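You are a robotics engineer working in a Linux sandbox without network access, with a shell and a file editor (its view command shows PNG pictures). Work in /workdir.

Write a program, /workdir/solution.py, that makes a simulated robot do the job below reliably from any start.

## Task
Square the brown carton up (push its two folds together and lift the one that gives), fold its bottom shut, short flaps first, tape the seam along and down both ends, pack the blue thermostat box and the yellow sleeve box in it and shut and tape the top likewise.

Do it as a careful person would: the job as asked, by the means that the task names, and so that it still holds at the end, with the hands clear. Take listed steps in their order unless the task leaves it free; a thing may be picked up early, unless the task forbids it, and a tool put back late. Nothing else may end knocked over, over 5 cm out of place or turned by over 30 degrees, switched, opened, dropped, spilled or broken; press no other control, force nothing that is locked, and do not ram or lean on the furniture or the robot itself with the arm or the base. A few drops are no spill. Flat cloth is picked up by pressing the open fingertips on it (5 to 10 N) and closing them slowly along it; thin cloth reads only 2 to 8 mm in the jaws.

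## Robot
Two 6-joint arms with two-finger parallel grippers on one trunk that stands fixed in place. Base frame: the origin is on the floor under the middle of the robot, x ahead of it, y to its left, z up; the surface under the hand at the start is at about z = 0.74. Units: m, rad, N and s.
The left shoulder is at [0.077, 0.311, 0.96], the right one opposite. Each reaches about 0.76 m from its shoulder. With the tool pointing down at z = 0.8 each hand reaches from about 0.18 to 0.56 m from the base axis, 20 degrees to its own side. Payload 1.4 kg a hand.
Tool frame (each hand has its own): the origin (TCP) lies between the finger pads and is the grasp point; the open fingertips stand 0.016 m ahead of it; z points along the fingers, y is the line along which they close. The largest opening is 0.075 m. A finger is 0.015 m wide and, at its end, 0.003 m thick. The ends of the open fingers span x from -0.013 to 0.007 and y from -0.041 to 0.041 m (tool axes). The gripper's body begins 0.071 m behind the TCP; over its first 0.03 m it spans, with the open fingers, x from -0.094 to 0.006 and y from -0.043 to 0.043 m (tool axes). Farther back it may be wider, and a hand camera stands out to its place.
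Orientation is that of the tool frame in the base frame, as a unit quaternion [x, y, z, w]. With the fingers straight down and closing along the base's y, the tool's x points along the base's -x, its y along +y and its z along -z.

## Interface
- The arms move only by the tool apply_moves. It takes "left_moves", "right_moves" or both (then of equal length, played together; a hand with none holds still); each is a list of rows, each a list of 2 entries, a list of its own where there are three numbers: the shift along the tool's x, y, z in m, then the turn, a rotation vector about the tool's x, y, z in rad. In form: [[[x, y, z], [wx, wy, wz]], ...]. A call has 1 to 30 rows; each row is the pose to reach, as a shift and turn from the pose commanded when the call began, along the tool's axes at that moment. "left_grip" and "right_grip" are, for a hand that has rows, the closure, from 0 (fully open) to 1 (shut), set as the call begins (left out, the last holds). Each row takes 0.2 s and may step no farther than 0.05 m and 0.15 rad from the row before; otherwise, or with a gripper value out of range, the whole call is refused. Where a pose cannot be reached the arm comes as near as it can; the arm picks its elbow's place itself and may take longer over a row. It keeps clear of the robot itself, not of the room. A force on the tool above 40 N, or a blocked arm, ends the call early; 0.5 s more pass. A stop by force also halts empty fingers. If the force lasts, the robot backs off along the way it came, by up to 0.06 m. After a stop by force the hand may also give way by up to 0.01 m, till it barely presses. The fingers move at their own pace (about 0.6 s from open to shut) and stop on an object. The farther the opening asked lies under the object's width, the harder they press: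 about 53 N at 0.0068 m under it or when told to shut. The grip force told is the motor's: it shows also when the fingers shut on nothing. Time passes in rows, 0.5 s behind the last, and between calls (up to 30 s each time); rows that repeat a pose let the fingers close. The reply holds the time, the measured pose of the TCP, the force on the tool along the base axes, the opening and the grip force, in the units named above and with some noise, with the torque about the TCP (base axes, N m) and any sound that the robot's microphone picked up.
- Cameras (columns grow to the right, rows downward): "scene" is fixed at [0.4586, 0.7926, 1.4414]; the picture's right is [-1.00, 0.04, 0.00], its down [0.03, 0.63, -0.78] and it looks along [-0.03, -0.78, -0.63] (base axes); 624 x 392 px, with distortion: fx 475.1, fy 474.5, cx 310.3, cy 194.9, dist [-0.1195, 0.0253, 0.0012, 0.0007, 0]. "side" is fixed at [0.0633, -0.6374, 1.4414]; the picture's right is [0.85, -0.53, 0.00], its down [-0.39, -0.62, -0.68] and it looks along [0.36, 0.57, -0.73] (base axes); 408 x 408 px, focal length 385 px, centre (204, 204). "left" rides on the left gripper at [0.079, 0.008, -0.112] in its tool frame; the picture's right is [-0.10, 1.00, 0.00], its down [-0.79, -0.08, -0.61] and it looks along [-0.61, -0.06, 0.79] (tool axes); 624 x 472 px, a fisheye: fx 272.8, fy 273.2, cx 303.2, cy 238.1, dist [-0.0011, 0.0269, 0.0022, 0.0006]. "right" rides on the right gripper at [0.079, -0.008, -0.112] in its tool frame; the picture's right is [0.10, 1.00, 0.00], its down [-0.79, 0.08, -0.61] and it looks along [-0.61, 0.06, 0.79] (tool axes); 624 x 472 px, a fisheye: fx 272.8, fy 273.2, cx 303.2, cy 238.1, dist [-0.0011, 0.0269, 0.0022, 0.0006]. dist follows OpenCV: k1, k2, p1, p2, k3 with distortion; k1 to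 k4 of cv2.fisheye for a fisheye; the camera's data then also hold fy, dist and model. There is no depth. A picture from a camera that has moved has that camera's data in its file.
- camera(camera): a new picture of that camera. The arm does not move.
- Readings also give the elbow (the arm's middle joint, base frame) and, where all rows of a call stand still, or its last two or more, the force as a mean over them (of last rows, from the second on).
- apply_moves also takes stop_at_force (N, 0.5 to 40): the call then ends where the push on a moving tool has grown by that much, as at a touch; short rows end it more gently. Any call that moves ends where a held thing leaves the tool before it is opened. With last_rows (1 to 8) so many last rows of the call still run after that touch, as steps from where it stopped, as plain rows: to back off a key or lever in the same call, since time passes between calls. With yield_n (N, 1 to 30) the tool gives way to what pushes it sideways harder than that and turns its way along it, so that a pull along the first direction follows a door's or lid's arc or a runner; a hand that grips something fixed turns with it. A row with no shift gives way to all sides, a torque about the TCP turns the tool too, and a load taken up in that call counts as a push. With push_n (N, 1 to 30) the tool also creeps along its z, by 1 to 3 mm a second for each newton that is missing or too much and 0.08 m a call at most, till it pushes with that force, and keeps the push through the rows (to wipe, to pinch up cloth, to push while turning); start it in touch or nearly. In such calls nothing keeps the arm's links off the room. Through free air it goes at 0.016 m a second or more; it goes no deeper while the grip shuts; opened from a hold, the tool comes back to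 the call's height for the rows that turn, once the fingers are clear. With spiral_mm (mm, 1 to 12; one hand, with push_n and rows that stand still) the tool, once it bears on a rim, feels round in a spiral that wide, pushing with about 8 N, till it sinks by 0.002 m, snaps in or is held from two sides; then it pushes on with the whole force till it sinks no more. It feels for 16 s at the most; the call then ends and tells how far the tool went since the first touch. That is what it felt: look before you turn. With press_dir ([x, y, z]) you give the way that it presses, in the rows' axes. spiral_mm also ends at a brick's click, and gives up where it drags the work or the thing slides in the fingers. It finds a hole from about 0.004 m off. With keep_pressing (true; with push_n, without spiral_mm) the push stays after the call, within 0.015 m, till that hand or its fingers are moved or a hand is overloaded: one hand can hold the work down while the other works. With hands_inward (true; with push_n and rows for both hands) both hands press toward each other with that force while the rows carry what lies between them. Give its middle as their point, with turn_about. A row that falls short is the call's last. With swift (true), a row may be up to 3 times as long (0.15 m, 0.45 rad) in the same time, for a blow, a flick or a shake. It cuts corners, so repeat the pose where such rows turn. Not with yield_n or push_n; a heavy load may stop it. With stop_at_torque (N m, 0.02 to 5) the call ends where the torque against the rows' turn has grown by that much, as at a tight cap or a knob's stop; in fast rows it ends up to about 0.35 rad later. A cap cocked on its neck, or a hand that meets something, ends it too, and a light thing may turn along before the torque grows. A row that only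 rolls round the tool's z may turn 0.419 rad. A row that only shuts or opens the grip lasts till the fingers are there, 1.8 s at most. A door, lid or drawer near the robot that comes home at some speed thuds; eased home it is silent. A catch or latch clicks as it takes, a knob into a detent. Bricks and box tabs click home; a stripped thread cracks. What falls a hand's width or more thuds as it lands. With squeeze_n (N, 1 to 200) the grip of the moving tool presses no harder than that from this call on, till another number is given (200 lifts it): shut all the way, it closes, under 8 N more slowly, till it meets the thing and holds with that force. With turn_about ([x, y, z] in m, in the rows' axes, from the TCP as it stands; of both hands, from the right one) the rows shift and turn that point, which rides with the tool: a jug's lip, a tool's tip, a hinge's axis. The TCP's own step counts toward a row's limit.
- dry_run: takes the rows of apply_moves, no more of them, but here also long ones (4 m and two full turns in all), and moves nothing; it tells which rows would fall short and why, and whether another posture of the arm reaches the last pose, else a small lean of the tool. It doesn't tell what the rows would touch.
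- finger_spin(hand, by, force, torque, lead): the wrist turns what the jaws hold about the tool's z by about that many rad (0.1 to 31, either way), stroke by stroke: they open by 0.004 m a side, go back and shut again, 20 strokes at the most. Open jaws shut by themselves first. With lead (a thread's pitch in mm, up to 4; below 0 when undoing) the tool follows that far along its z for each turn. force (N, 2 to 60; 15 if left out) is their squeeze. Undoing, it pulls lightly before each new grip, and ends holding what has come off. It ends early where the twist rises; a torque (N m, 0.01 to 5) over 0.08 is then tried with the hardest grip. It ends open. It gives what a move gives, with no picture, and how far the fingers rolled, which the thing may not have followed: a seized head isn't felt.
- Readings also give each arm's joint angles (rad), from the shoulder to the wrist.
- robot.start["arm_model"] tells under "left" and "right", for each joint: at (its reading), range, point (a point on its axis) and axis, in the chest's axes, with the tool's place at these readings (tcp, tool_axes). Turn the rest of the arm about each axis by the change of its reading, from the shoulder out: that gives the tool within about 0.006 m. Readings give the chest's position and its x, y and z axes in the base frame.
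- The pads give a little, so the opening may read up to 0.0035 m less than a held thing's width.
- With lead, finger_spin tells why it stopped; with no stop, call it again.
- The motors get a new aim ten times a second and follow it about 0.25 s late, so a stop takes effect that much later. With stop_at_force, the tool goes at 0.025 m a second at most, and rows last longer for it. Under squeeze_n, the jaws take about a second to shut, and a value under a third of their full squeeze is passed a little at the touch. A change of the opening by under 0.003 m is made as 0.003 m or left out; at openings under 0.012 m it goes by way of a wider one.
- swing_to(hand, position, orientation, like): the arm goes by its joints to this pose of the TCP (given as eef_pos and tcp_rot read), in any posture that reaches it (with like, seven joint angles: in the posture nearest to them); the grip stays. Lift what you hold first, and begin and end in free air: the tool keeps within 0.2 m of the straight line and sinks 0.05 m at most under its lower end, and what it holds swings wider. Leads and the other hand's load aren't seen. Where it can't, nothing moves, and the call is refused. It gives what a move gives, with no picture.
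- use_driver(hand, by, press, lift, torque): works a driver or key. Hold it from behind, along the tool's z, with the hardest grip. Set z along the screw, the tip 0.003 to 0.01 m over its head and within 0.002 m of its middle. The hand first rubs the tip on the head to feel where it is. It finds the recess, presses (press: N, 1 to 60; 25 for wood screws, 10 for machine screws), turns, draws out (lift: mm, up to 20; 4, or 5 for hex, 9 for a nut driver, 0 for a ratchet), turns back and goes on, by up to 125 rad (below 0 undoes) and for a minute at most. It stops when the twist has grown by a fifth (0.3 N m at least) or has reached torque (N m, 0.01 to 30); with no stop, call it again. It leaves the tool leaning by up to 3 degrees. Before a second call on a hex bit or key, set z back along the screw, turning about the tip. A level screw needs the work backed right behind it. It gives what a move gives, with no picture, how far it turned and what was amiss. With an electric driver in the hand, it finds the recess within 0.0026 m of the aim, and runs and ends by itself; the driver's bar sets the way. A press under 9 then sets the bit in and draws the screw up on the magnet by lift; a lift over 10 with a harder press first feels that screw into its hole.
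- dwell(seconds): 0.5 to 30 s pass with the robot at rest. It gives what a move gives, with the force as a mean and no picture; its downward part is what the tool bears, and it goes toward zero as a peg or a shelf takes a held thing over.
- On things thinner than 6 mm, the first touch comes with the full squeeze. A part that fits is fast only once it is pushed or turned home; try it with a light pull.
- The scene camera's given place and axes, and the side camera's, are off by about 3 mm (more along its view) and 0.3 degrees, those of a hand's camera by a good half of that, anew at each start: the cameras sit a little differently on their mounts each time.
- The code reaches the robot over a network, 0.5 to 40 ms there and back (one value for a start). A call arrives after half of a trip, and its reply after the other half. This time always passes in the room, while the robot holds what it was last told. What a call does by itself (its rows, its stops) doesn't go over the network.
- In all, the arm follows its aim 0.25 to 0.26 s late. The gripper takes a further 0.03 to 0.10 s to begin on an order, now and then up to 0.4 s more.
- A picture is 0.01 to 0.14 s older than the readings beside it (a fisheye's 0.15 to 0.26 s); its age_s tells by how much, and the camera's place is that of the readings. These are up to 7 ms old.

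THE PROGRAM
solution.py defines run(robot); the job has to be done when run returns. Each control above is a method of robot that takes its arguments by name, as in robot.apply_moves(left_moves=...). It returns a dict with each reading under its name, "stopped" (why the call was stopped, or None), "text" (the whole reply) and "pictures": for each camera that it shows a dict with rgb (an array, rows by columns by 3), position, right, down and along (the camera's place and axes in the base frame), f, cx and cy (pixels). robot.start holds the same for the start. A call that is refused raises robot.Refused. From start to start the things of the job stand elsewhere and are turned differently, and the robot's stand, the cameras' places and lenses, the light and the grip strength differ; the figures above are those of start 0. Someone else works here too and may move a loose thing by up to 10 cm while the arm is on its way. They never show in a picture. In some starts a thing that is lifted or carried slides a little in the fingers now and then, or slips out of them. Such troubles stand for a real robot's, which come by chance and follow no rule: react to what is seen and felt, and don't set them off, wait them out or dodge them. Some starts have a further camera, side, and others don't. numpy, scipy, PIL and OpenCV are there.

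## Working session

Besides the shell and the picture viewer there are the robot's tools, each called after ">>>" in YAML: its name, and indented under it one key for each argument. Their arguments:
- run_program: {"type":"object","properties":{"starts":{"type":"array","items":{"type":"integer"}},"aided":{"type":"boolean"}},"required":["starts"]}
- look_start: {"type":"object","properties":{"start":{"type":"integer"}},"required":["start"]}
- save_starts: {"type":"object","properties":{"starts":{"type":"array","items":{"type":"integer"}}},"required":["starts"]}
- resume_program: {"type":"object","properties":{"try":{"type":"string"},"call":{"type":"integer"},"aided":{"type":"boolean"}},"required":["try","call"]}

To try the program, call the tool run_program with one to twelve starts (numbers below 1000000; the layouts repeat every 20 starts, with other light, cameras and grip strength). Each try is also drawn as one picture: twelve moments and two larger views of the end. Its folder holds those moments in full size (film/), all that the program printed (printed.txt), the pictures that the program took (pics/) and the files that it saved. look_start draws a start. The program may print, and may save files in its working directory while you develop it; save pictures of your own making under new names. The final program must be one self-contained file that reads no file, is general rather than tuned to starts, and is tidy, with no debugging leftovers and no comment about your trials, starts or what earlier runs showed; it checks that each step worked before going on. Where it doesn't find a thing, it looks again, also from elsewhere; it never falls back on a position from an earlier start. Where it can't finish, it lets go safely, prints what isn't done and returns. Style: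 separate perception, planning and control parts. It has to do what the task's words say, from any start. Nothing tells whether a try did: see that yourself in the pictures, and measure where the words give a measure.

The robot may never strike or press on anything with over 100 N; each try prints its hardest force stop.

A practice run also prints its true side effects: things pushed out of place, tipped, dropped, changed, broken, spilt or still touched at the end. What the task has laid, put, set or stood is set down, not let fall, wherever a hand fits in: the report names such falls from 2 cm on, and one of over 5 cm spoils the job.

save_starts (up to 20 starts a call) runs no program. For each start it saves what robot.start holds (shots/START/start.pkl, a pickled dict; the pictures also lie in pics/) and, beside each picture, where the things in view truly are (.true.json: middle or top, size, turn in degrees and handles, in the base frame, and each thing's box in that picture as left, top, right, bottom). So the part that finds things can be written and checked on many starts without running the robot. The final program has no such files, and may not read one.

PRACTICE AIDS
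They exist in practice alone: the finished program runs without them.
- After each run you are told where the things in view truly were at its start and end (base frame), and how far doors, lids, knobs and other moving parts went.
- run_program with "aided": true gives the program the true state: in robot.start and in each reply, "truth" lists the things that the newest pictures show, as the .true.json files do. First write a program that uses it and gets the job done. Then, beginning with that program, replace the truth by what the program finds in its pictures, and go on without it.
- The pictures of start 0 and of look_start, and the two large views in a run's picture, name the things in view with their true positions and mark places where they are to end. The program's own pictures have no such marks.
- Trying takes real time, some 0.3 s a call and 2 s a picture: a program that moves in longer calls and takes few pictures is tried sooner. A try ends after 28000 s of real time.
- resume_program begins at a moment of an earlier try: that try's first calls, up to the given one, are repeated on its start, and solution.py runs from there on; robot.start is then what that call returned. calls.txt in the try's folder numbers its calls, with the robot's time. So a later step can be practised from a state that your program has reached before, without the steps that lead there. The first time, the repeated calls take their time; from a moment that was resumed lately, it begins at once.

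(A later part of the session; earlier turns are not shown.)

```bash
cd /workdir && cat src/b_things.py src/j_tape.py
```

```text
# ---------------------------------------------------------------------------------------------
# The things of the job, as sets of blocks with a few named measures
# ---------------------------------------------------------------------------------------------

class Thing:
    """Something on the table or, with the tool's pose as its origin, in a hand.

    Its measures are attributes; but() gives a changed copy. blocks() are the parts that have its
    colour, solids() all that an arm could run into. 'doubts' tells which measures may have changed
    since it was last seen, and by about how much; 'play' tells the same while it is in a hand.
    """

    origin = Pose(Z * TABLE)
    x = y = z = yaw = pitch = roll = 0.0
    tumbled = False
    doubts = {"x": 0.02, "y": 0.02, "yaw": 8}

    def __init__(self, **measures):
        self.__dict__.update(measures)

    def but(self, **measures):
        return type(self)(**{**self.__dict__, **measures})

    @property
    def base(self):
        turn = rz(self.yaw) @ ry(self.pitch) @ rx(self.roll)
        return self.origin @ Pose([self.x, self.y, self.z], turn)

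    def at(self, pose):
        """A copy with its base at this pose."""
        local = self.origin.inv() @ pose
        angles = Rotation.from_matrix(local.R).as_euler("ZYX", degrees=True)
        return self.but(**dict(zip(("x", "y", "z", "yaw", "pitch", "roll"), [*local.p, *angles])))

    def moved_from(self, other):
        """How far it lies from another estimate; a degree counts as 2 mm."""
        distance, angle = self.base.apart(other.base)
        return distance + 0.002 * angle

    def fallen(self):
        """The ways in which it may lie after a fall."""
        return [self]

    def solids(self):
        return self.blocks()

    def probes(self):
        """Points about its place, and whether they show its colour (1) or not (-1)."""
        blocks = self.blocks()
        areas = np.array([np.sort(block.half)[1:].prod() for block in blocks])
        rng = np.random.default_rng(0)
        points = [block.pose @ (block.half * 0.95 * np.sin(rng.uniform(-1.6, 1.6, (count, 3))))
                  for block, count in zip(blocks, np.ceil(70 * areas / areas.sum()).astype(int))]
        points = on_table(self.x, self.y, self.yaw).raised(self.z).inv() @ np.vstack(points)
        return points, np.ones(len(points))


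BOXES = {"blue thermostat box": "blue", "yellow sleeve box": "yellow"}
BOX_SIZE = np.array([0.135, 0.054, 0.04])


class Box(Thing):
    """One of the boxes to pack, with x along it. After a fall it may lie on its side, and with one
    end on something that props it up by an angle."""

    on_side, prop = False, 0.0
    squeeze, weight, centre = 24, 2.0, Z * BOX_SIZE[2] / 2
    play = {"x": 0.012, "y": 0.002, "z": 0.008, "yaw": 2, "pitch": 10}

    @property
    def base(self):
        return super().base @ Pose(Z * abs(sin(self.prop)) * self.size[0] / 2, ry(self.prop))

    @property
    def doubts(self):
        return {**Thing.doubts, "prop": 5} if self.prop else Thing.doubts

    @property
    def size(self):
        return BOX_SIZE[[0, 2, 1]] if self.on_side else BOX_SIZE

    @property
    def thickness(self):
        return self.size[1]

    def fallen(self):
        return [self.but(on_side=on_side, prop=prop, tumbled=True)
                for on_side, prop in product((False, True), (0.0, 19.0, -19.0))]

    def blocks(self):
        return [Block(self.base @ Pose(Z * self.size[2] / 2), self.size)]

    def solids(self):
        above = Block(self.base @ Pose(Z * self.size[2] * 1.5), self.size)
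        return self.blocks() + [above] * self.tumbled

    def grasps(self, tilts=(0, -15, 15, -30, 30, -45, -55), shifts=(0, -0.025, 0.025)):
        """The tool's poses across it, the plainest first."""
        styles = sorted(product((0, 180), tilts, shifts),
                        key=lambda style: abs(style[1]) + 1300 * abs(style[2]))
        return [Pose(R=rz(turn)) @ Pose([shift, 0, self.size[2] - 0.011], ry(tilt) @ DOWN)
                for turn, tilt, shift in styles]

    def tipping_edges(self):
        """The y of the edges over which it can be laid flat."""
        return self.thickness / 2, -self.thickness / 2


HANDLE, HANDLE_SIZE = np.array([-0.0888, -0.017, 0.029]), np.array([0.13, 0.0215, 0.032])
ROLL = np.array([0.0353, 0.0093, 0.029])
ROLLER = np.array([0.1415, -0.05, 0.029])
HUB_RADIUS = 0.0365


class Gun(Thing):
    """The tape gun, with x from the handle to the nose. It is known by its red. It lies on its side
    plate unless a fall has left it 'rolled' onto an edge or onto its other side."""

    name, colour, rolled = "tape gun", "red", 0
    squeeze, weight, centre = 200, 5.0, np.array([0.018, 0, 0.029])
    play = {"x": 0.008, "y": 0.002, "z": 0.005, "yaw": 2, "pitch": 8, "roll": 2}
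    HEIGHTS_AND_PITCHES = {0: (0.029, 0), 180: (0.027, -5), 90: (0.046, -7), -90: (0.05, -21)}

    @property
    def on_side(self):
        return abs(self.rolled) == 90

    @property
    def thickness(self):
        return HANDLE_SIZE[2 if self.on_side else 1]

    @property
    def pose(self):
        height, pitch = self.HEIGHTS_AND_PITCHES[self.rolled]
        return self.base @ Pose(Z * height, ry(pitch) @ rx(self.rolled)) @ Pose(-Z * ROLL[2])

    def fallen(self):
        return [self.but(rolled=rolled) for rolled in self.HEIGHTS_AND_PITCHES]

    def blocks(self):
        pose, across = self.pose, 2 * HUB_RADIUS * 0.987
        hub = [Block(pose @ Pose(ROLL + Z * 0.023, rz(turn)), [across, across * 0.199, 0.001])
               for turn in np.arange(0, 180, 22.5)]
        if self.rolled == 180:
            hub = [Block(pose @ Pose(ROLL + [0, 0.012 + width / 2, -0.023]), [length, width, 0.001])
                   for length, width in ((0.064, 0.008), (0.05, 0.016), (0.028, 0.023))]
        return hub + [Block(pose @ Pose(HANDLE), HANDLE_SIZE - 0.004 * (1 - axis))
                      for axis in (X, Y, Z)]

    def solids(self):
        pose = self.pose
        roll = [Block(pose @ Pose(ROLL, rz(turn)), [0.107, 0.044, 0.058])
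                for turn in (0, 45, 90, 135)]
        return roll + [Block(pose @ Pose([0.113, -0.037, 0.029]), [0.081, 0.05, 0.058]),
                       Block(pose @ Pose(HANDLE), HANDLE_SIZE)]

    def grasp(self, dip, camera=-1, along=-0.064, depth=0.003):
        """The tool's pose across the handle, with its camera toward the nose (1) or away (-1)."""
        handle = self.base.inv() @ self.pose @ Pose([along, *HANDLE[1:]], rx(-self.rolled))
        return handle @ Pose(-Z * depth, frame(heading(0, dip), camera * X))

    def grasps(self):
        return ([self.grasp(dip, camera) for dip in (76, 62, 90) for camera in (-1, 1)]
                + [self.grasp(52), self.grasp(42), self.grasp(105, 1, -0.07)]
                + [self.grasp(120, 1, -0.08), self.grasp(132, 1, -0.095)])

    def tipping_edges(self):
        return [np.sign(self.rolled) * ROLL[2]]


class Leaflet(Thing):
    """The instruction board, leaning back from its foot. It is known by its brown drawings."""

    name, colour = "leaflet", "card"
    DRAWINGS = ((0.152, 0.195, 0.07, 0.05), (0.05, 0.195, 0.08, 0.03), (-0.15, 0.242, 0.06, 0.025),
                (0.057, 0.087, 0.06, 0.02), (-0.043, 0.075, 0.075, 0.05),
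                (-0.145, 0.067, 0.085, 0.062))
    BLANKS = [(0, y, z) for y in np.linspace(-0.19, 0.19, 9) for z in (0.015, 0.14, 0.285)]

    @property
    def board(self):
        return self.base @ Pose(R=ry(28))

    def blocks(self):
        return [Block(self.board @ Pose([0, y, z]), [0.001, width, height])
                for y, z, width, height in self.DRAWINGS]

    def solids(self):
        return [Block(self.board @ Pose([0.01, 0, 0.152]), [0.024, 0.42, 0.304]),
                Block(self.base @ Pose([0.135, 0, 0.07]), [0.12, 0.42, 0.14])]

    def probes(self):
        points, signs = super().probes()
        blanks = self.base.inv() @ self.board @ self.BLANKS
        return np.vstack([points, blanks]), np.concatenate([signs, -np.ones(len(blanks))])


LENGTH, WIDTH, HEIGHT, FLAP, CARD = 0.21, 0.15, 0.101, 0.075, 0.0036
FLAPS = ("near", "left", "far", "right")


class Carton(Thing):
    """The tube of four walls with its flaps.

    Its own frame has x across, y along the seam and z along the tube, toward the four flaps that
    are being worked on. These are named as seen from the robot and bent inward by so many degrees;
    'under' is the bend of the four at the other end. 'wall' is 90 when it is square. It lies with
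    its z toward the robot, or stands.
    """

    lying, wall, under, sway = False, 90.0, 0.0, 0.0
    near = left = far = right = 0.0
    name, colour = "carton", "card"

    @property
    def upright(self):
        return self.under > 45 and not self.lying

    @property
    def shut(self):
        return min(self.near, self.far) > 80

    @property
    def doubts(self):
        loose = {name: 8 for name in FLAPS if getattr(self, name) < 90}
        doubts = dict(Thing.doubts) if self.lying else {**Thing.doubts, **loose}
        if self.under < 45 and not self.lying:
            doubts["sway"] = 3
        if self.under < 45 and self.wall > 5 and loose:
            doubts["wall"] = 11
        return doubts

    @property
    def pose(self):
        if self.lying:
            return self.base @ Pose(Z * (CARD + WIDTH * sin(self.wall) / 2), ry(-90))
        below = FLAP if self.under < 45 else CARD / 2
        return self.base @ Pose(Z * below, ry(self.sway)) @ Pose(Z * HEIGHT / 2)

    @property
    def rim(self):
        """The frame at the middle of the long flaps' hinges."""
        return self.pose @ Pose(Z * HEIGHT / 2)

    def walls(self):
        """For each wall its length and its frame: x outward, y along it."""
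        h, s = WIDTH * sin(self.wall) / 2, WIDTH * cos(self.wall) / 2
        walls = {"near": (LENGTH, (-h, s), 180), "far": (LENGTH, (h, -s), 0),
                 "left": (WIDTH, (0, LENGTH / 2), self.wall),
                 "right": (WIDTH, (0, -LENGTH / 2), self.wall + 180)}
        pose = self.pose
        return {name: (length, pose @ Pose([*at, 0], rz(turn)) @ Pose(X * CARD / 2))
                for name, (length, at, turn) in walls.items()}

    def hinge(self, name):
        """The frame on a flap's hinge: x outward, z along the unbent flap."""
        length, wall = self.walls()[name]
        return wall @ Pose(Z * (HEIGHT / 2 - CARD * (length == WIDTH)))

    def flap(self, name, bend):
        """The same frame, turned with the flap."""
        return self.hinge(name) @ Pose(R=ry(-bend))

    def sheared(self, wall, fixed):
        """A copy with another wall angle, in which the named wall has stayed in its place."""
        other = self.but(wall=wall)
        shift = self.walls()[fixed][1].p - other.walls()[fixed][1].p
        return other.but(x=self.x + shift[0], y=self.y + shift[1])

    def sprung(self):
        """A copy in which folded flaps have sprung back."""
        return self.but(**{name: min(getattr(self, name), 48.0) for name in FLAPS})

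    def blocks(self):
        blocks = []
        for name, (length, wall) in self.walls().items():
            half = HEIGHT / 2 - CARD * (length == WIDTH)
            blocks.append(Block(wall, [CARD, length, 2 * half]))
            for end, bend in ((np.eye(3), getattr(self, name)), (rx(180), self.under)):
                hinge = wall @ Pose(end[:, 2] * half, end @ ry(-bend))
                reach = FLAP + CARD / 2 * (bend >= 90)
                blocks.append(Block(hinge @ Pose(Z * reach / 2), [CARD, length - 0.005, reach]))
        return blocks

    def hull(self):
        """One block round it."""
        pose = self.pose
        corners = pose.inv() @ np.vstack([block.corners() for block in self.blocks()])
        low, high = corners.min(axis=0), corners.max(axis=0)
        return Block(pose @ Pose((low + high) / 2), high - low)


FLAT = Carton(lying=True, wall=2.0)


# ---------------------------------------------------------------------------------------------
# Steps: the tape gun and the tape
# ---------------------------------------------------------------------------------------------

def move_gun(cell, place):
    take(cell, "right", "tape gun", plan_gun_move, place)
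    start, grasp = cell.taken_from["right"], cell.held["right"].base.inv()
    cell.body.move(step=0.012, turn=4, rest=2, right=[
        start.toward(place, share).raised(0.014) @ grasp for share in np.linspace(0, 1, 4)])
    set_down(cell, "right", place)


def turn_gun_over(cell):
    """Takes a gun that lies upside down by the end of its handle, so lightly that it swivels
    between the fingertips and hangs along them."""
    body, way = cell.body, take(cell, "right", "tape gun", plan_turning_over)
    body.grip(["right"], 1, 18)
    body.move(step=0.012, rest=2, right=way[1:])
    gun = cell.held["right"].but(rolled=180 - cell.held["right"].rolled)
    place = Pose(way[-1].p, cell.taken_from["right"].R) @ Pose(-gun.grasp(90, 1, HANDLE_END).p)
    cell.held["right"] = gun.at(way[-1].inv() @ place)
    cell.alternatives += let_go(cell, "right").fallen()
    body.move(step=0.02, rest=2, right=[hover(way[-1])])
    cell.look("tape gun", ("right",))


def fetch_gun(cell):
    """Brings a gun that has fallen back to the right of the table, and the right way up."""
    for _ in range(8):
        gun = cell.things["tape gun"]
        if not gun.rolled and gun.y < -0.48 and max(
                gun_ease(cell, [gun.base], [grasp]) for grasp in MOVING_GRASPS) > -0.023:
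            return
        spots = TURNING_SPOTS if gun.rolled else GUN_SPOTS
        if gun.rolled == 180 and any(gun.base.near(on_table(*spot), 0.02, 8) for spot in spots):
            turn_gun_over(cell)
        else:
            advance(cell, [gun], ("right", spots), ("right", STOPOVERS), ("left", HANDOVERS))
    raise Trouble("the tape gun cannot be fetched")


def lay_gun_ready(cell):
    cell.look("tape gun", ("right",))
    fetch_gun(cell)
    for _ in range(3):
        gun = cell.things["tape gun"]
        if out_of_the_way(gun.base) and gun_ease(cell, [gun.base], [WORKING_GRASP]) > 0.01:
            return
        move_gun(cell, ready_place(cell, gun))
    raise Trouble("the tape gun does not lie so that it can be used")


def put_gun_back(cell):
    if "tape gun" not in cell.homes:
        return
    fetch_gun(cell)
    place = home_place(cell)
    for allowed in (0.012, 0.015, 0.02):
        if cell.things["tape gun"].base.near(place, allowed, 10):
            return
        move_gun(cell, place)
    raise Trouble("the tape gun is not back in its place")


FULL_TAIL, LEAST_TAIL, TAPE_CONTRAST = 0.047, 0.03, 0.12


def hold_flaps_shut(cell):
    """Presses both long flaps down with the left hand. Returns the styles of taping."""
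    carton, (hold, keep) = cell.approach("carton", plan_holding, eyes=HANDS)
    stages = ((0.065, 0), (0.05, 2), (0.035, 6), (0.02, 10), (0.002, 13))
    way = [holding(carton, hold, *stage) for stage in stages]
    cell.engaged.add("left")
    cell.things["carton"] = carton.but(**dict.fromkeys(FLAPS, 90.0))
    cell.body.move(step=0.008, rest=3, left=way)
    log('held', cell.body.pose("left").p - way[-1].p) #dev
    if abs(cell.body.pose("left").p[2] - way[-1].p[2]) > 0.025:
        raise Trouble("the long flaps have not gone down flat")
    cell.look("carton")
    return hold, keep


def lay_tape(cell, hold, keep):
    """Rolls the tape up one end, along the seam and down the other end, and cuts it there."""
    body, carton = cell.body, cell.things["carton"]
    cell.travel("right", roller_way(carton, cell.held["right"], [WAITING])[0])
    held = held_steady(cell, "right")

    def roll(path, step=0.005, rest=0):
        body.heard = ""
        body.move(step=step, turn=3, rest=rest, right=roller_way(carton, held, path))
        tell_gun(carton, path[-1]) #dev
        return body.heard

    roll([WAITING] + ONTO_FIRST_END[:1], 0.015)
    roll(ONTO_FIRST_END[1:], rest=3)
    if "rip" not in roll(UP_FIRST_END):
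        raise Trouble("the tape does not catch on the carton")
    roll(FIRST_HALF, 0.006)
    off_the_seam = [holding(carton, hold, height) for height in (0.002, 0.025)]
    beside_it = [keeping(carton, keep, *stage) for stage in ((0.025, 0), (0.003, 0), (0.003, 10))]
    body.move(step=0.012, rest=2, left=off_the_seam + beside_it)
    roll(SECOND_HALF[:2])
    roll(SECOND_HALF[2:])
    if "snap" not in roll(CUTTING, rest=3):
        raise Trouble("the tape has not been cut")
    body.move(step=0.015, right=roller_way(carton, held, LEAVING))
    body.move(step=0.015, left=[keeping(carton, keep, 0.003),
                                keeping(carton, keep, 0.04).shifted(0.02 * carton.rim.R[:, 0])])
    cell.engaged.discard("left")


def tape_holds(cell, tail):
    """Whether the tape lies along the seam and reaches so far down both ends. Each hand looks at
    its end, from low down and then, if that leaves a doubt, from above."""
    carton, pictures = cell.things["carton"], []
    cell.body.grip(HANDS, 1)
    for out, up in ((0.4, -0.13), (0.22, 0.2)):
        for hand, side in SIDE.items():
            end, place = carton.rim @ np.array([[0, side * LENGTH / 2, -0.03], [0, side * out, up]])
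            with suppress(Trouble):
                pictures += cell.view(hand, end, place, near=0.14, steepness=15, aside=0.65)
        pictures += cell.eyes.take(*cell.eyes.fixed)
        carton = cell.things["carton"] = cell.measure([carton, carton.sprung()], pictures) or carton
        contrast = tape_contrast(carton, pictures, tail)
        log('tape', np.round(contrast * 100)) #dev
        if (contrast > TAPE_CONTRAST).all():
            break
    seen = np.isfinite(contrast)
    return carton.shut and seen.any() and (contrast[seen] > TAPE_CONTRAST).all()


def tape_seam(cell):
    """Lays a strip of tape. A seam that is shut already gets another only if it needs it."""
    again = cell.things["carton"].shut
    if again and tape_holds(cell, FULL_TAIL):
        return
    lay_gun_ready(cell)
    hold, keep = hold_flaps_shut(cell)
    place = take(cell, "right", "tape gun", plan_using_gun)
    lift(cell, "right", 0.045)
    lay_tape(cell, hold, keep)
    put(cell, "right", place)
    if not tape_holds(cell, LEAST_TAIL if again else FULL_TAIL):
        raise Trouble("the tape does not stick all along")


# ---------------------------------------------------------------------------------------------
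# Steps: packing
# ---------------------------------------------------------------------------------------------

def go_over_carton(cell, grip=None):
    carton, ways = cell.approach("carton", plan_going_in, grip=grip, eyes=HANDS)
    if any(cell.barred("left", cell.body.arms["left"].joints(pose)) for pose in ways["left"]):
        cell.rest("right")
    return carton


def find_inside(cell, box):
    """The box as it lies in the carton, if the left hand sees it there from above."""
    pictures = cell.eyes.take("left")
    guess = box.at(cell.things["carton"].base @ Pose(Z * floor(cell), rz(90)))
    guess, scores = search(guess, pictures, 0.05, 50)
    log('inside', scores) #dev
    return cell.measure([guess], pictures, 0.01, 5) or guess if scores[0] > 0.25 else None


def take_from_inside(cell, name):
    """Lifts a box that has fallen into the carton. Returns whether the fingers have got it."""
    carton, box = go_over_carton(cell, 0.05), cell.things[name]
    across = (carton.base.inv() @ box.base).p[0]
    if abs(across) > 0.025:
        return False
    way = way_in(carton, floor(cell) + 0.038, np.clip(across, -0.015, 0.015))
    cell.body.move(step=0.008, rest=2, left=way)
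    grasp = box.base.inv() @ way[-1]
    got = close_on(cell, "left", name, Pose(grasp.p * [1, 0, 1], rz(180) @ DOWN))
    cell.body.move(step=0.012, rest=2, left=way[2::-1])
    return got


def lower_into_carton(cell):
    """Sets the box in the left hand down in the middle of the carton, on the one before."""
    carton = go_over_carton(cell)
    lowest = held_steady(cell, "left").blocks()[0].corners()[:, 2].max()
    way = way_in(carton, floor(cell) + lowest - 0.002)
    cell.body.move(step=0.012, rest=3, left=way)
    tell('in') #dev
    if cell.body.pose("left").p[2] > way[-1].p[2] + 0.018:
        raise Trouble("a box does not go down into the carton")
    box = let_go(cell, "left", 0.12)
    cell.body.move(step=0.015, rest=2, left=way[2::-1])
    tell('out', 'left'); log(_D['truth'].get(box.name)) #dev
    if not find_inside(cell, box):
        cell.lost[box.name] = "left"
        raise Trouble(f"the {box.name} is not to be seen in the carton")


def pack_box(cell, name):
    box = cell.things[name]
    if box.z > 0:
        take_from_inside(cell, name)
    else:
        if not possible(plan_packing, cell, box, "left"):
            shift(cell, x=0.365, y=-0.1, yaw=5.0)
            clear_the_table(cell)
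        shift(cell, **PACKING_PLACE)
        middle = cell.things["carton"].rim.p
        cell.go_to_view("right", middle, middle + [0, -0.4, 0.22], near=0.38, far=0.5, steepness=20)
        take(cell, "left", name, plan_packing)
        lift(cell, "left", 0.035)
    if cell.held["left"]:
        lower_into_carton(cell)
    cell.packed.append(cell.things.pop(name).name)


def pack(cell):
    for name in BOXES:
        if name not in cell.packed:
            pack_box(cell, name)
```

```bash
cd /workdir && cat src/f_control.py src/y_run.py src/x_exp.py
```

```text
# ---------------------------------------------------------------------------------------------
# Control
# ---------------------------------------------------------------------------------------------

class Stopped(Trouble):
    """A move ended early."""


class Body:
    """Both arms. Poses that go in and out are true ones; 'aims' are what the robot is told, which
    allow for the arms' errors and for how far their soft joints yield to loads."""

    def __init__(self, robot):
        self.robot, self.arms = robot, dict(IDEAL)
        self._read(robot.start)
        self.aims = dict(self.readings)
        self.closure = {hand: 1 - self.opening[hand] / OPEN for hand in HANDS}
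        self.carried, self.loads = ({hand: [] for hand in HANDS} for _ in range(2))
        self.adrift, self.heard = set(), ""

    def _read(self, reply):
        self.readings = {hand: Pose(reply[hand + "_eef_pos"],
                                    Rotation.from_quat(reply[hand + "_tcp_rot"]).as_matrix())
                         for hand in HANDS}
        self.q = {hand: np.delete(reply[hand + "_joint angles"], 2) for hand in HANDS}
        self.opening = {hand: reply[hand + "_gripper_width"] for hand in HANDS}

    def pose(self, hand):
        return self.arms[hand].tool(self.q[hand])

    def lag(self, hand):
        """Distance and angle by which a hand is held back from its aim."""
        return self.aims[hand].apart(self.readings[hand])

    def spheres(self, hand):
        return self.arms[hand].spheres(self.q[hand], hand_spheres(self.opening[hand]))

    def aim(self, hand, pose):
        arm = self.arms[hand]
        q = arm.reach(pose)
        weights = [(weight * Z, pose @ point) for weight, point in self.carried[hand]]
        q = (q + arm.torques(q, pose.loads) * (1 / MOTOR_STIFFNESS + arm.give)
             + arm.torques(q, weights) * (1 / CARRYING_STIFFNESS + arm.give))
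        return IDEAL[hand].tool(np.clip(q, JOINT_LOW + 0.005, JOINT_HIGH - 0.005))

    def move(self, step=0.03, turn=7.0, rest=0, grip=None, warily=False, **ways):
        """Moves one hand or both, in step with each other, through the poses given under their
        names; each row is at most 'step' and 'turn' long. 'rest' rows let the arms settle."""
        self.loads.update({hand: way[-1].loads for hand, way in ways.items()})
        ways = {hand: [self.aim(hand, pose) for pose in way] for hand, way in ways.items()}
        options = {"stop_at_force": 25} if warily else {}
        for _ in range(4):
            ways = self._play(self._rows(ways, step, turn, rest), grip, **options)
            if not any(ways.values()):
                return
        raise Stopped("a move stops again and again")

    def _rows(self, ways, step, turn, rest):
        rows, last = {hand: [] for hand in ways}, {hand: self.aims[hand] for hand in ways}
        for k in range(max(map(len, ways.values()))):
            goals = {hand: way[min(k, len(way) - 1)] for hand, way in ways.items()}
            lengths = np.array([last[hand].apart(goals[hand]) for hand in ways]) / [step, turn]
            shares = np.linspace(0, 1, int(lengths.max()) + 2)[1:]
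            for hand in ways:
                rows[hand] += [last[hand].toward(goals[hand], share) for share in shares]
            last = goals
        return {hand: rows[hand] + [last[hand]] * rest for hand in ways}

    def grip(self, hands, closure, squeeze=200, rows=4):
        """Sets the closure, from 0 (open) to 1 (shut), with the hands held still."""
        self._play({hand: [self.aims[hand]] * rows for hand in hands}, closure, squeeze_n=squeeze)

    def relax(self, hand):
        """Stops a hand from straining against what it holds."""
        self.move(rest=1, **{hand: [self.pose(hand)]})

    def _play(self, rows, closure, **options):
        """Returns the rows that are left after a stop that does no harm."""
        for first in range(0, len(next(iter(rows.values()))), 30):
            order = dict(options)
            for hand, poses in rows.items():
                steps = [self.aims[hand].inv() @ pose for pose in poses[first:first + 30]]
                order[hand + "_moves"] = [[s.p.tolist(), to_rotvec(s.R).tolist()] for s in steps]
                if closure is not None:
                    order[hand + "_grip"] = self.closure[hand] = float(closure)
            try:
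                reply = self.robot.apply_moves(**order)
            except self.robot.Refused as refusal:
                raise Trouble(f"a move was refused: {refusal}") from refusal
            self._read(reply)
            self.heard += "".join(line for line in reply["text"].splitlines() if "heard" in line)
            self.aims.update({hand: poses[:first + 30][-1] for hand, poses in rows.items()})
            log_move(self, rows, reply) #dev
            if reply["stopped"] or "out of reach" in reply["text"]:
                self.aims.update({hand: self.readings[hand] for hand in rows})
                self.adrift.update(rows)
                return self._after_stop(reply, {hand: rows[hand][first:] for hand in rows})
        return {}

    def _after_stop(self, reply, rows):
        """It does no harm if a row falls just short, or if something that merely touched open
        jaws leaves them."""
        brushed = re.search(r"row (\d+) \((\w+) hand\): the held", reply["stopped"] or "")
        short = re.search(r"row (\d+).*short by ([\d.]+) m and ([\d.]+) rad", reply["text"])
        if brushed and self.closure[brushed[2]] < 1:
            return {hand: poses[int(brushed[1]) - 1:] for hand, poses in rows.items()}
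        if short and not reply["stopped"] and float(short[2]) < 0.012 and float(short[3]) < 0.15:
            done = int(short[1])
            if all(poses[done - 1].near(poses[-1], 0.001, 0.1) for poses in rows.values()):
                return {}
            return {hand: poses[done:] for hand, poses in rows.items()}
        raise Stopped(f"a move stopped: {reply['stopped'] or 'out of reach'}")

    def follow(self, hand, knots, grip=None, rest=3):
        """Runs through a joint-space route in free air."""
        count = int(np.abs(np.diff(knots, axis=0)).max(axis=1).sum() / 0.1) + 2
        way = [self.arms[hand].tool(q) for q in sample_routes(knots[None], count)[0][1:]]
        self.move(step=0.045, turn=8.3, rest=rest, grip=grip, **{hand: way})
        if hand in self.adrift and not self.carried[hand]:
            self.aims[hand] = self.readings[hand]
            self.adrift.discard(hand)


UNKNOWN = Block(Pose([0.55, -0.2, TABLE]), [0.8, 1.4, 0.12])
RESTS = {hand: Pose([0.27, 0.47 * SIDE[hand], 1.0], rz(35 * SIDE[hand]) @ DOWN) for hand in HANDS}
HALVES = {"left": on_table(0.46, 0.05, 0), "right": on_table(0.44, -0.6, 0)}
LOOKOUTS = {"left": ([0.33, 0.15, 1.1], 0.33), "right": ([0.33, -0.55, 1.05], 0.3)}


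class Cell:
    """The robot and what it knows of the table: moves that keep clear, looks that keep track."""

    def __init__(self, robot):
        self.body = Body(robot)
        self.eyes = Eyes(robot, self.body)
        self.things, self.alternatives, self.unknown = {}, [], [UNKNOWN]
        self.held, self.taken_from, self.homes = dict.fromkeys(HANDS), {}, {}
        self.engaged, self.lost, self.packed, self.flaps_jammed = set(), {}, [], False

    # Moving

    def obstacles(self, *ignored):
        return [block for name, thing in self.things.items() if name not in ignored
                for block in thing.solids()]

    def room(self, hand, ignored=(), opening=None, held=None, alone=False):
        body, held = self.body, held or self.held[hand]
        spheres = [hand_spheres(body.opening[hand] if opening is None else opening)]
        if held:
            spheres += [block.spheres() for block in held.but(origin=Pose()).solids()]
        other = None if alone else (self.room(OTHER[hand], alone=True), body.q[OTHER[hand]])
        blocks = self.unknown + self.obstacles(*ignored)
        return Room(body.arms[hand], np.vstack(spheres), blocks, other)

    def rooms(self, *ignored, opening=0.0):
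        """For planning: each arm's room without the other arm."""
        return {hand: self.room(hand, ignored, opening, alone=True) for hand in HANDS}

    def barred(self, hand, q):
        """Whether the other arm is in the way of these joint angles."""
        room = self.room(hand)
        return room.gap_to(q, *room.other) < WANTED_GAP

    def travel(self, hand, goal, grip=None):
        """Takes a hand to a pose, or to joint angles, by a clear way."""
        body = self.body
        q = body.arms[hand].reach(goal) if isinstance(goal, Pose) else goal
        if self.barred(hand, q):
            self.rest(OTHER[hand])
        room = self.room(hand, opening=None if grip is None else OPEN * (1 - grip))
        body.follow(hand, find_route(room, body.q[hand], q), grip)

    def take_up(self, stances, grip):
        """Takes the hands to their poses, first the one whose way is free."""
        arms = self.body.arms
        for hand in sorted(stances, key=lambda h: self.barred(h, arms[h].joints(stances[h]))):
            self.travel(hand, stances[hand], grip)

    def rest(self, *hands):
        for hand in hands:
            if self.free(hand) and self.body.pose(hand).apart(RESTS[hand])[0] > 0.02:
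                q = self.body.arms[hand].joints(RESTS[hand])
                self.body.follow(hand, find_route(self.room(hand), self.body.q[hand], q))

    def free(self, hand):
        return not self.held[hand] and hand not in self.engaged

    def go_to_view(self, hand, target, towards, **limits):
        """Takes the hand's camera near a place, to where it has the target in view."""
        q, places = viewpoints(self.room(hand), self.eyes.mounts[hand], np.array(target), **limits)
        cost = (np.linalg.norm(places - towards, axis=1)
                + 0.03 * np.linalg.norm(q - self.body.q[hand], axis=1))
        self.travel(hand, q[np.argmin(cost)])

    # Looking

    def view(self, hand, target, towards, **limits):
        self.go_to_view(hand, target, towards, **limits)
        return self.eyes.take(hand)

    def screen(self, pictures, name):
        """Tells the pictures what may hide the named thing."""
        blocks = self.obstacles(name)
        for hand, held in self.held.items():
            if held:
                blocks += held.but(origin=self.body.pose(hand)).solids()
        for picture in pictures:
            picture.screens = [block.grown(0.006) for block in blocks]

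    def measure(self, guesses, pictures, distance=0.14, turn=40):
        """Fits the best of some guesses at a thing, from where they are or else from wherever they
        are found near there. Returns nothing unless the pictures show it well."""
        self.screen(pictures, guesses[0].name)
        fits = [Fit(guess, guess.doubts, pictures) for guess in guesses]
        if max(fit.quality for fit in fits) < 0.8:
            fits += [Fit(search(guess, pictures, distance, turn)[0], guess.doubts, pictures)
                     for guess in guesses]
        fit = max(fits, key=lambda f: f.match.sum() * f.quality)
        log_fit(fit) #dev
        vague = max(fit.errors["x"], fit.errors["y"], 0.002 * fit.errors["yaw"]) > 0.006
        return None if vague or fit.quality < 0.55 else fit.thing

    def expect(self, carton, *others):
        """Notes what the carton is about to become. The next look also tries what it was."""
        self.alternatives = [self.things["carton"], *others]
        self.things["carton"] = carton

    def look(self, name, hands=HANDS):
        """Brings a thing up to date. If need be, the hands go where they see it better."""
        thing = self.things[name]
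        guesses = [thing] + [t for t in self.alternatives if t.name == name]
        guesses += thing.fallen() if thing.tumbled else []
        found = self.measure(guesses, self.eyes.take("scene", *hands))
        self.things[name] = found or self.seek(guesses, hands)
        self.alternatives = [t for t in self.alternatives if t.name != name]
        return self.things[name]

    def overlook(self):
        """Pictures of the whole table. Each free hand looks down on its half."""
        pictures = []
        for hand in filter(self.free, HANDS):
            place, near = LOOKOUTS[hand]
            with suppress(Trouble):
                pictures += self.view(hand, HALVES[hand].p, place, near=near, far=near + 0.12)
        return pictures + self.eyes.take(*self.eyes.fixed)

    def look_round(self, guesses, hands, distance, turn):
        """Looks at the first guess from several sides. Returns the thing as soon as it is found."""
        middle = np.mean([block.pose.p for block in guesses[0].blocks()], axis=0)
        pictures = []
        for round_, azimuth in enumerate((100, 160, 60)):
            for hand in list(filter(self.free, hands)) or filter(self.free, HANDS):
                place = middle + 0.3 * heading(SIDE[hand] * azimuth, -50)
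                with suppress(Trouble):
                    pictures += self.view(hand, middle, place, far=0.5)
            found = self.measure(guesses, pictures + self.eyes.take(*self.eyes.fixed),
                                 distance * (1 + round_), min(turn * (1 + round_ / 2), 180))
            if found:
                return found
            hands = HANDS
        return None

    def seek(self, guesses, hands=HANDS, distance=0.14, turn=40):
        """Looks for a thing where it should be, and then wherever on the table it seems to be."""
        found = self.look_round(guesses, hands, distance, turn)
        if not found:
            self.rest(*HANDS)
            pictures = self.eyes.take(*self.eyes.fixed) + self.overlook()
            self.screen(pictures, guesses[0].name)
            hits = sorted((search(guess, pictures, turn=turn) for guess in guesses),
                          key=lambda hit: -hit[1].sum())
            log('!! overlook', [(round(t.x, 2), round(t.y, 2), round(t.yaw), np.round(s, 2)) for t, s in hits]) #dev
            found = self.look_round([thing for thing, _ in hits], HANDS, distance, turn)
        if not found:
            raise Trouble(f"the {guesses[0].name} is not to be seen")
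        return found

    def approach(self, name, plan, *arguments, grip=1, eyes=None):
        """Takes the hands near a thing and looks at it from there, over again until it is where it
        was expected. plan(cell, thing, *arguments) gives the hands' stances and the details of what
        they are to do. Returns the thing and these details."""
        stances, details = plan(self, self.things[name], *arguments)
        for _ in range(4):
            expected = self.things[name]
            self.take_up(stances, grip)
            thing = self.look(name, eyes or tuple(stances))
            stances, details = plan(self, thing, *arguments)
            if thing.moved_from(expected) < 0.02:
                self.take_up({hand: stance for hand, stance in stances.items()
                              if not self.body.pose(hand).near(stance, 0.03, 16)}, grip)
                return thing, details
        raise Trouble(f"the {name} does not stay in its place")


# ---------------------------------------------------------------------------------------------
# The job: its order, and what is done when a step fails
# ---------------------------------------------------------------------------------------------

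def back_off(cell, hand):
    """Draws a hand back, as far as may be along its fingers, until it is clear of everything."""
    body = cell.body
    if hand in cell.engaged and body.opening[hand] > 0.0012:
        with suppress(Trouble):
            release_card(cell, hand)
    cell.engaged.discard(hand)
    room, bare_room = cell.room(hand), cell.room(hand)
    bare_room.blocks = []
    for _ in range(8):
        if room.gap(body.q[hand]) > 0.012:
            return
        pose = body.pose(hand)
        ways = [pose.backed(0.035).raised(0.005), pose.backed(0.02).raised(0.02), pose.raised(0.03)]
        if cell.held[hand] and cell.held[hand].name == "tape gun":
            ways.reverse()
        body.move(step=0.012, **{hand: [choose(
            ways, lambda way: ease({hand: bare_room}, {hand: [way]}), "draw back", 0.008, -1)]})


def free_hands(cell):
    """Breaks off what the hands are doing. They let the carton go and set down what they hold."""
    cell.body.adrift.update(HANDS)
    for hand in HANDS:
        if cell.held[hand] and not holds(cell, hand):
            cell.lost[cell.held[hand].name] = hand
            let_go(cell, hand, 0.5 if cell.body.opening[hand] < 0.03 else 0.0)
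    for hand in HANDS:
        with suppress(Stopped):
            cell.body.relax(hand)
    for hand in HANDS[::-1]:
        with suppress(Trouble):
            back_off(cell, hand)
    for hand in filter(cell.held.get, HANDS):
        put(cell, hand, spare_place(cell, hand))


def find_lost(cell, name, hand):
    thing, found = cell.things[name], None
    cell.unknown = [UNKNOWN]
    if name in BOXES and cell.things["carton"].upright:
        go_over_carton(cell, 0.12)
        found = find_inside(cell, thing)
    cell.things[name] = found or cell.seek(thing.fallen(), (hand,), 0.2, 180)
    cell.unknown = []


def recover(cell):
    """Frees the hands and finds out how things stand. If they were at work on the carton, they keep
    off all of the space that it may fill until it has been seen again."""
    cartons = [thing for thing in cell.alternatives if thing.name == "carton"]
    touched = bool(cell.engaged or cartons)
    if touched:
        cell.expect(cell.things["carton"].sprung(), *cell.alternatives)
        cell.unknown = [carton.hull() for carton in cartons + [cell.things["carton"]]]
    free_hands(cell)
    if touched:
        cell.rest(*HANDS)
        cell.look("carton")
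        cell.unknown = []
    for name in list(cell.lost):
        find_lost(cell, name, cell.lost[name])
        del cell.lost[name]


def clear_hands(cell):
    cell.rest(*HANDS)


JOB = {"finding the things": [survey, calibrate, find_things],
       "squaring the carton up": [clear_the_table, slide_into_place, square_up, stand_bottom_up],
       "folding the bottom shut": [crease_short_flaps, fold_flaps],
       "taping the bottom": [tape_seam],
       "packing the boxes": [turn_over, pack],
       "folding the top shut": [crease_short_flaps, fold_flaps],
       "taping the top": [tape_seam],
       "putting the tape gun back": [put_gun_back],
       "taking the hands clear": [clear_hands]}
ATTEMPTS = 8


def do_step(cell, step):
    for attempt in range(ATTEMPTS):
        try:
            if attempt:
                recover(cell)
            return step(cell)
        except Trouble as trouble:
            log('!! retry', trouble) #dev
            if attempt == ATTEMPTS - 1:
                raise
            print(f"Trying again: {trouble}.")


def lay_down_here(cell):
    """Sets what could not be taken to its place down right under the hand."""
    for hand in filter(cell.held.get, HANDS):
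        base = cell.body.pose(hand) @ cell.held[hand].base
        set_down(cell, hand, on_table(*base.p[:2], base.yaw))


def give_up(cell):
    """Leaves the table as safe and tidy as it still can be."""
    for step in (free_hands, lay_down_here, recover, put_gun_back, free_hands, clear_hands):
        with suppress(Exception):
            step(cell)


def run(robot):
    cell, to_do = Cell(robot), list(JOB)
    try:
        while to_do:
            for step in JOB[to_do[0]]:
                do_step(cell, step)
            del to_do[0]
    except Exception as error:
        print(f"Stopped: {error}. Not done: {', '.join(to_do)}.")
        give_up(cell)

# ---- fault injection (practice only): the gun is let fall once per seam, at a random row
_I = dict(cell=None, rng=None, due={})
_ci = Cell.__init__
def _init(s, robot):
    _ci(s, robot); _I['cell'] = s; _I['rng'] = np.random.default_rng(int(abs(sum(robot.start['pictures']['scene']['position'])) * 1e5))
Cell.__init__ = _init
_pl = Body._play
def _play(s, rows, closure, **options):
    c = _I['cell']
    for h in rows:
        if c.held[h] and c.held[h].name == 'tape gun' and s.opening[h] > 0.01 and closure is None and len(rows) == 1 and not any(np.any(f) for f, _ in s.loads[h]):
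            seam = len(c.packed); k = _I['due'].setdefault(seam, int(_I['rng'].integers(12, 120)))
            _I['due'][seam] -= len(rows[h])
            if 0 < k <= len(rows[h]):
                _pl(s, {h: rows[h][:k]}, None); log('!! INJECT gun', h, s.pose(h).p)
                for cl in (0.55, 1.0):
                    with suppress(Stopped): _pl(s, {h: [s.aims[h]] * 4}, cl)
                raise Stopped('injected slip')
    return _pl(s, rows, closure, **options)
Body._play = _play
```

```bash
cd /workdir && cat src/a_geom.py
```

```text
"""Erects a carton, packs two boxes in it and tapes it shut, with two arms.

The parts are geometry, perception, planning, control and the steps of the job.
Places are in the base frame, in metres and newtons. Angles that are written out are degrees.
"""
import re
from collections import namedtuple
from contextlib import suppress
from itertools import product

import cv2
import numpy as np
from scipy.optimize import least_squares
from scipy.spatial.transform import Rotation

# ---------------------------------------------------------------------------------------------
# Geometry
# ---------------------------------------------------------------------------------------------

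DEG = np.pi / 180
TABLE = 0.74
X, Y, Z = np.eye(3)
DOWN = np.diag([-1.0, 1.0, -1.0])
HANDS = ("left", "right")
SIDE = {"left": 1.0, "right": -1.0}
OTHER = {"left": "right", "right": "left"}


class Trouble(Exception):
    """A step did not work."""


def unit(v):
    v = np.asarray(v, float)
    return v / (np.linalg.norm(v, axis=-1, keepdims=True) + 1e-12)


def about(axis, angle):
    """Rotations about a coordinate axis (0, 1 or 2), for an angle or an array of them in rad."""
    i, j = (axis + 1) % 3, (axis + 2) % 3
    R = np.zeros(np.shape(angle) + (3, 3))
    R[..., axis, axis] = 1
    R[..., i, i] = R[..., j, j] = np.cos(angle)
    R[..., j, i] = np.sin(angle)
    R[..., i, j] = -R[..., j, i]
    return R


def rx(degrees):
    return about(0, degrees * DEG)


def ry(degrees):
    return about(1, degrees * DEG)


def rz(degrees):
    return about(2, degrees * DEG)


def sin(degrees):
    return np.sin(degrees * DEG)


def cos(degrees):
    return np.cos(degrees * DEG)


def wrap(degrees, period=360):
    return (degrees + period / 2) % period - period / 2


def from_rotvec(w):
    return Rotation.from_rotvec(w).as_matrix()


def to_rotvec(R):
    return Rotation.from_matrix(R).as_rotvec()


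def frame(z, x):
    """The rotation with this z axis whose x axis is nearest to the one given."""
    z = unit(z)
    x = unit(np.asarray(x, float) - z * (z @ x))
    return np.column_stack([x, np.cross(z, x), z])


def heading(azimuth, dip=0.0):
    return np.array([cos(azimuth) * cos(dip), sin(azimuth) * cos(dip), -sin(dip)])


class Pose:
    """A place and an orientation; pose @ other composes poses or carries points."""

    loads = ()

    def __init__(self, p=(0, 0, 0), R=np.eye(3)):
        self.p, self.R = np.array(p, float), np.array(R, float)

    def __matmul__(self, other):
        if isinstance(other, Pose):
            return Pose(self.p + self.R @ other.p, self.R @ other.R)
        return self.p + np.asarray(other, float) @ self.R.T

    def inv(self):
        return Pose(-self.R.T @ self.p, self.R.T)

    def shifted(self, d):
        return Pose(self.p + d, self.R)

    def raised(self, dz):
        return self.shifted(Z * dz)

    def backed(self, distance):
        return self.shifted(-self.R[:, 2] * distance)

    def toward(self, other, share):
        turn = to_rotvec(self.R.T @ other.R)
        return Pose(self.p + share * (other.p - self.p), self.R @ from_rotvec(share * turn))

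    def apart(self, other):
        """Distance and angle in degrees between two poses."""
        turn = np.linalg.norm(to_rotvec(self.R.T @ other.R))
        return np.linalg.norm(self.p - other.p), turn / DEG

    def near(self, other, distance, angle):
        return bool(np.all(np.less(self.apart(other), (distance, angle))))

    @property
    def yaw(self):
        return np.arctan2(self.R[1, 0], self.R[0, 0]) / DEG


class Press(Pose):
    """A pose in which the hand exerts a force at a point."""

    def __init__(self, pose, force, point):
        super().__init__(pose.p, pose.R)
        self.loads = [(np.array(force, float), np.array(point, float))]


def on_table(x, y, yaw, z=0.0):
    return Pose([x, y, TABLE + z], rz(yaw))


# An arm has six joints, counted without the fixed third reading.

JOINT_LOW = np.array([-2.583, -1.535, 0.49, -1.535, 0.035, -2.059])
JOINT_HIGH = np.array([3.019, 2.059, 3.054, 1.535, 3.106, 2.059])
UPPER_ARM = np.array([0, 0, 0.264])
FOREARM = np.array([0.245, 0, 0.06])
WRIST = np.array([0, 0, -0.074])
HAND = np.array([0.044, 0, 0.1663])
FINGERTIP = np.array([0, 0, 0.016])
OPEN, AJAR = 0.075, 0.6
MOTOR_STIFFNESS = np.array([120, 120, 120, 13, 13, 10])
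CARRYING_STIFFNESS = np.array([300, 300, 400, 14.5, 14.5, 9])
LINK_GIVE = np.array([0, 0.05, 0.06, 0.35, 0.5, 0]) * DEG
# How far an arm may truly be from its readings: joint angles, base, camera place, camera axes.
ARM_DOUBTS = np.array([0.5, 0.7, 0.6, 4, 1.6, 4] + [0.003] * 3 + [0.0017] * 3 + [0.2] * 3)


def row_of_spheres(a, b, count, radius):
    return [(*p, radius) for p in np.linspace(a, b, count)]


# The arm's bulk, as spheres (x, y, z, radius) in the frames of its links.
LINK_SPHERES = (
    np.array(row_of_spheres((0, 0, 0.05), UPPER_ARM, 5, 0.042)),
    np.array(row_of_spheres((0, 0.018, 0), (0.06, 0.018, 0.06), 2, 0.04)
             + row_of_spheres((0, -0.018, 0), (0.06, -0.018, 0.06), 2, 0.04)
             + row_of_spheres((0.1, 0, 0.06), FOREARM, 5, 0.034)),
    np.array(row_of_spheres((0, 0, 0), WRIST, 3, 0.037) + [(0.05, 0, -0.074, 0.03)]))
BODY_SPHERES = np.array(
    [(x, y, -0.088, 0.021) for x in (-0.074, -0.044, -0.014) for y in (-0.024, 0.024)]
    + row_of_spheres((-0.044, 0, -0.12), (-0.044, 0, -0.175), 3, 0.033)
    + row_of_spheres((0.005, 0, -0.143), (0.055, 0, -0.132), 3, 0.009)
    + [(0.086, 0, -0.128, 0.021)])
FINGER_SPHERES = np.array([
    (0, 0.002, 0.009, 0.007), (-0.008, 0.006, -0.008, 0.011), (-0.008, 0.011, -0.03, 0.014),
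    (-0.032, 0.011, -0.032, 0.013), (-0.011, 0.015, -0.055, 0.017),
    (-0.044, 0.015, -0.053, 0.017), (-0.078, 0.015, -0.056, 0.017)])


def hand_spheres(opening):
    finger = FINGER_SPHERES + [0, opening / 2, 0, 0]
    return np.vstack([finger, finger * [1, -1, 1, 1], BODY_SPHERES])


def nudged(pose, change):
    """A pose shifted (m) and turned (degrees) along its own axes."""
    return pose @ Pose(change[:3], from_rotvec(change[3:] * DEG))


def joint_margin(q):
    return np.minimum(q - JOINT_LOW, JOINT_HIGH - q).min(axis=-1)


class Arm:
    """An arm's kinematics in terms of its readings. Without errors (see ARM_DOUBTS) it is the
    ideal arm that the robot itself reckons with; with them, the arm as it truly stands."""

    def __init__(self, hand, errors=None):
        self.hand, self.sign = hand, -SIDE[hand]
        self.base = np.array([0.06, 0.3 * SIDE[hand], 0.96])
        self.offsets, self.give, self.mount_error = np.zeros(6), np.zeros(6), np.zeros(6)
        if errors is not None:
            # The readings' place is true at the arm's home, whatever the joints' errors are.
            home = Pose([0.35, 0.3 * SIDE[hand], 0.95], DOWN)
            q = self.joints(home)
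            self.offsets, self.give, self.mount_error = errors[:6] * DEG, LINK_GIVE, errors[9:]
            self.base = self.base + home.p - self.tool(q).p + errors[6:9]

    def links(self, q):
        """Origins and rotations of upper arm, forearm, wrist and tool, for arrays of angles."""
        q, s = np.asarray(q, float) + self.offsets, self.sign
        waist = about(2, s * q[..., 0])
        upper = waist @ about(1, q[..., 1])
        fore = upper @ about(1, q[..., 2] - np.pi / 2)
        wrist = fore @ about(1, q[..., 3] - np.pi / 2)
        tool = wrist @ about(0, -s * (q[..., 4] - np.pi / 2)) @ about(2, -s * q[..., 5]) @ DOWN
        shoulder = self.base + 0.02 * waist[..., 0]
        elbow = shoulder + upper @ UPPER_ARM
        bend = elbow + fore @ FOREARM
        return (shoulder, upper), (elbow, fore), (bend, wrist), (
            bend + wrist @ WRIST + tool @ HAND, tool)

    def torques(self, q, loads):
        """Joint torques with which the hand exerts these (force, point) loads."""
        (shoulder, upper), (elbow, _), (bend, wrist), (_, tool) = self.links(q)
        s, centre = self.sign, bend + wrist @ WRIST
        points = np.array([self.base, shoulder, elbow, bend, centre, centre])
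        axes = np.array([s * Z, *[upper[:, 1]] * 3, -s * wrist[:, 0], s * tool[:, 2]])
        return sum((np.cross(at - points, force) * axes).sum(axis=1) for force, at in loads)

    def sag(self, q):
        """How far the links give under the arm's own weight."""
        if not self.give.any():
            return 0
        tcp, tool = self.links(q)[3]
        torques = self.torques(q, [(-7 * Z, tcp + tool @ [-0.04, 0, -0.095])])
        return self.give * torques * [0, 3.9, 1.7, 1.5, 1, 0]

    def tool(self, q):
        return Pose(*self.links(q + self.sag(q))[3])

    def camera(self, q, mount):
        return nudged(self.tool(q) @ mount, self.mount_error)

    def joints(self, pose):
        """Elbow-up readings for a tool pose; beyond reach the elbow is overstretched."""
        centre = pose.p - pose.R @ HAND - self.base
        waist = np.arctan2(centre[1], centre[0])
        M = about(2, -waist) @ pose.R @ DOWN
        pitch = np.arctan2(M[0, 2], M[2, 2])
        sway, roll = -np.arcsin(np.clip(M[1, 2], -1, 1)), np.arctan2(M[1, 0], M[1, 1])
        out = np.hypot(centre[0], centre[1]) - 0.02 - WRIST[2] * np.sin(pitch)
        up = centre[2] - WRIST[2] * np.cos(pitch)
        a, b = UPPER_ARM[2], np.linalg.norm(FOREARM)
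        stretch = (out * out + up * up - a * a - b * b) / (2 * a * b)
        bend = np.arccos(np.clip(stretch, -1, 1)) - max(stretch - 1, 0)
        shoulder = np.arctan2(out, up) - np.arctan2(b * np.sin(bend), a + b * np.cos(bend))
        elbow, s = bend + np.arctan2(FOREARM[2], FOREARM[0]), self.sign
        q = np.array([s * waist, shoulder, elbow, pitch - shoulder - elbow + np.pi,
                      np.pi / 2 - s * sway, -s * roll]) - self.offsets
        return q - self.sag(q)

    def margin(self, q):
        """How far the joints are from their limits, in rad."""
        return np.minimum(joint_margin(q), joint_margin(q + self.offsets))

    def reach(self, pose):
        """Readings for a pose. At the end of a joint's range the tool leans to get to its place."""
        q = self.joints(pose)
        if self.margin(q) > 0.02:
            return q
        low = JOINT_LOW + 0.02 + np.maximum(-self.offsets, 0)
        high = JOINT_HIGH - 0.02 - np.maximum(self.offsets, 0)

        def miss(q):
            tool = self.tool(q)
            return np.concatenate([tool.p - pose.p, 0.03 * to_rotvec(pose.R.T @ tool.R)])

        q = least_squares(miss, np.clip(q, low + 0.001, high - 0.001), bounds=(low, high)).x
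        distance, angle = self.tool(q).apart(pose)
        if angle > 3: log("lean", self.hand, pose.p, distance, angle) #dev
        if distance > 0.015 or angle > 25:
            raise Trouble(f"a pose is out of the {self.hand} arm's reach")
        return q

    def spheres(self, q, tool_spheres):
        """Centres (..., n, 3) and radii (n) of the arm with the given spheres on its tool."""
        groups = LINK_SPHERES + (tool_spheres,)
        centres = [origin[..., None, :] + group[:, :3] @ np.swapaxes(R, -1, -2)
                   for (origin, R), group in zip(self.links(q), groups)]
        return np.concatenate(centres, axis=-2), np.concatenate([g[:, 3] for g in groups])


IDEAL = {hand: Arm(hand) for hand in HANDS}


class Block:
    """A box with its pose at the middle."""

    def __init__(self, pose, size):
        self.pose, self.half = pose, np.array(size, float) / 2

    def distance(self, points):
        beyond = np.abs((points - self.pose.p) @ self.pose.R) - self.half
        return np.linalg.norm(np.maximum(beyond, 0), axis=-1) + np.minimum(beyond.max(axis=-1), 0)

    def corners(self):
        signs = [(x, y, z) for x in (-1, 1) for y in (-1, 1) for z in (-1, 1)]
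        return self.pose @ (self.half * signs)

    def grown(self, border):
        return Block(self.pose, 2 * (self.half + border))

    def spheres(self):
        """Spheres (x, y, z, radius) that roughly fill it."""
        radius = np.clip(self.half.min(), 0.01, 0.02)
        reaches = np.maximum(self.half - 0.8 * radius, 0)
        counts = np.ceil(1.2 * reaches / radius - 0.3).astype(int) + 1
        grid = product(*[np.linspace(-r, r, n) * (n > 1) for r, n in zip(reaches, counts)])
        return np.array([(*(self.pose @ point), radius) for point in grid])


SHELF = Block(Pose([0.045, 0, 0.825]), [0.254, 0.864, 0.062])
SHOULDERS = [Block(Pose([0.065, 0.3 * side, 0.93]), [0.11, 0.09, 0.14]) for side in (1, -1)]
MAST = Block(Pose([-0.06, 0, 1.3]), [0.07, 0.07, 0.9])
```

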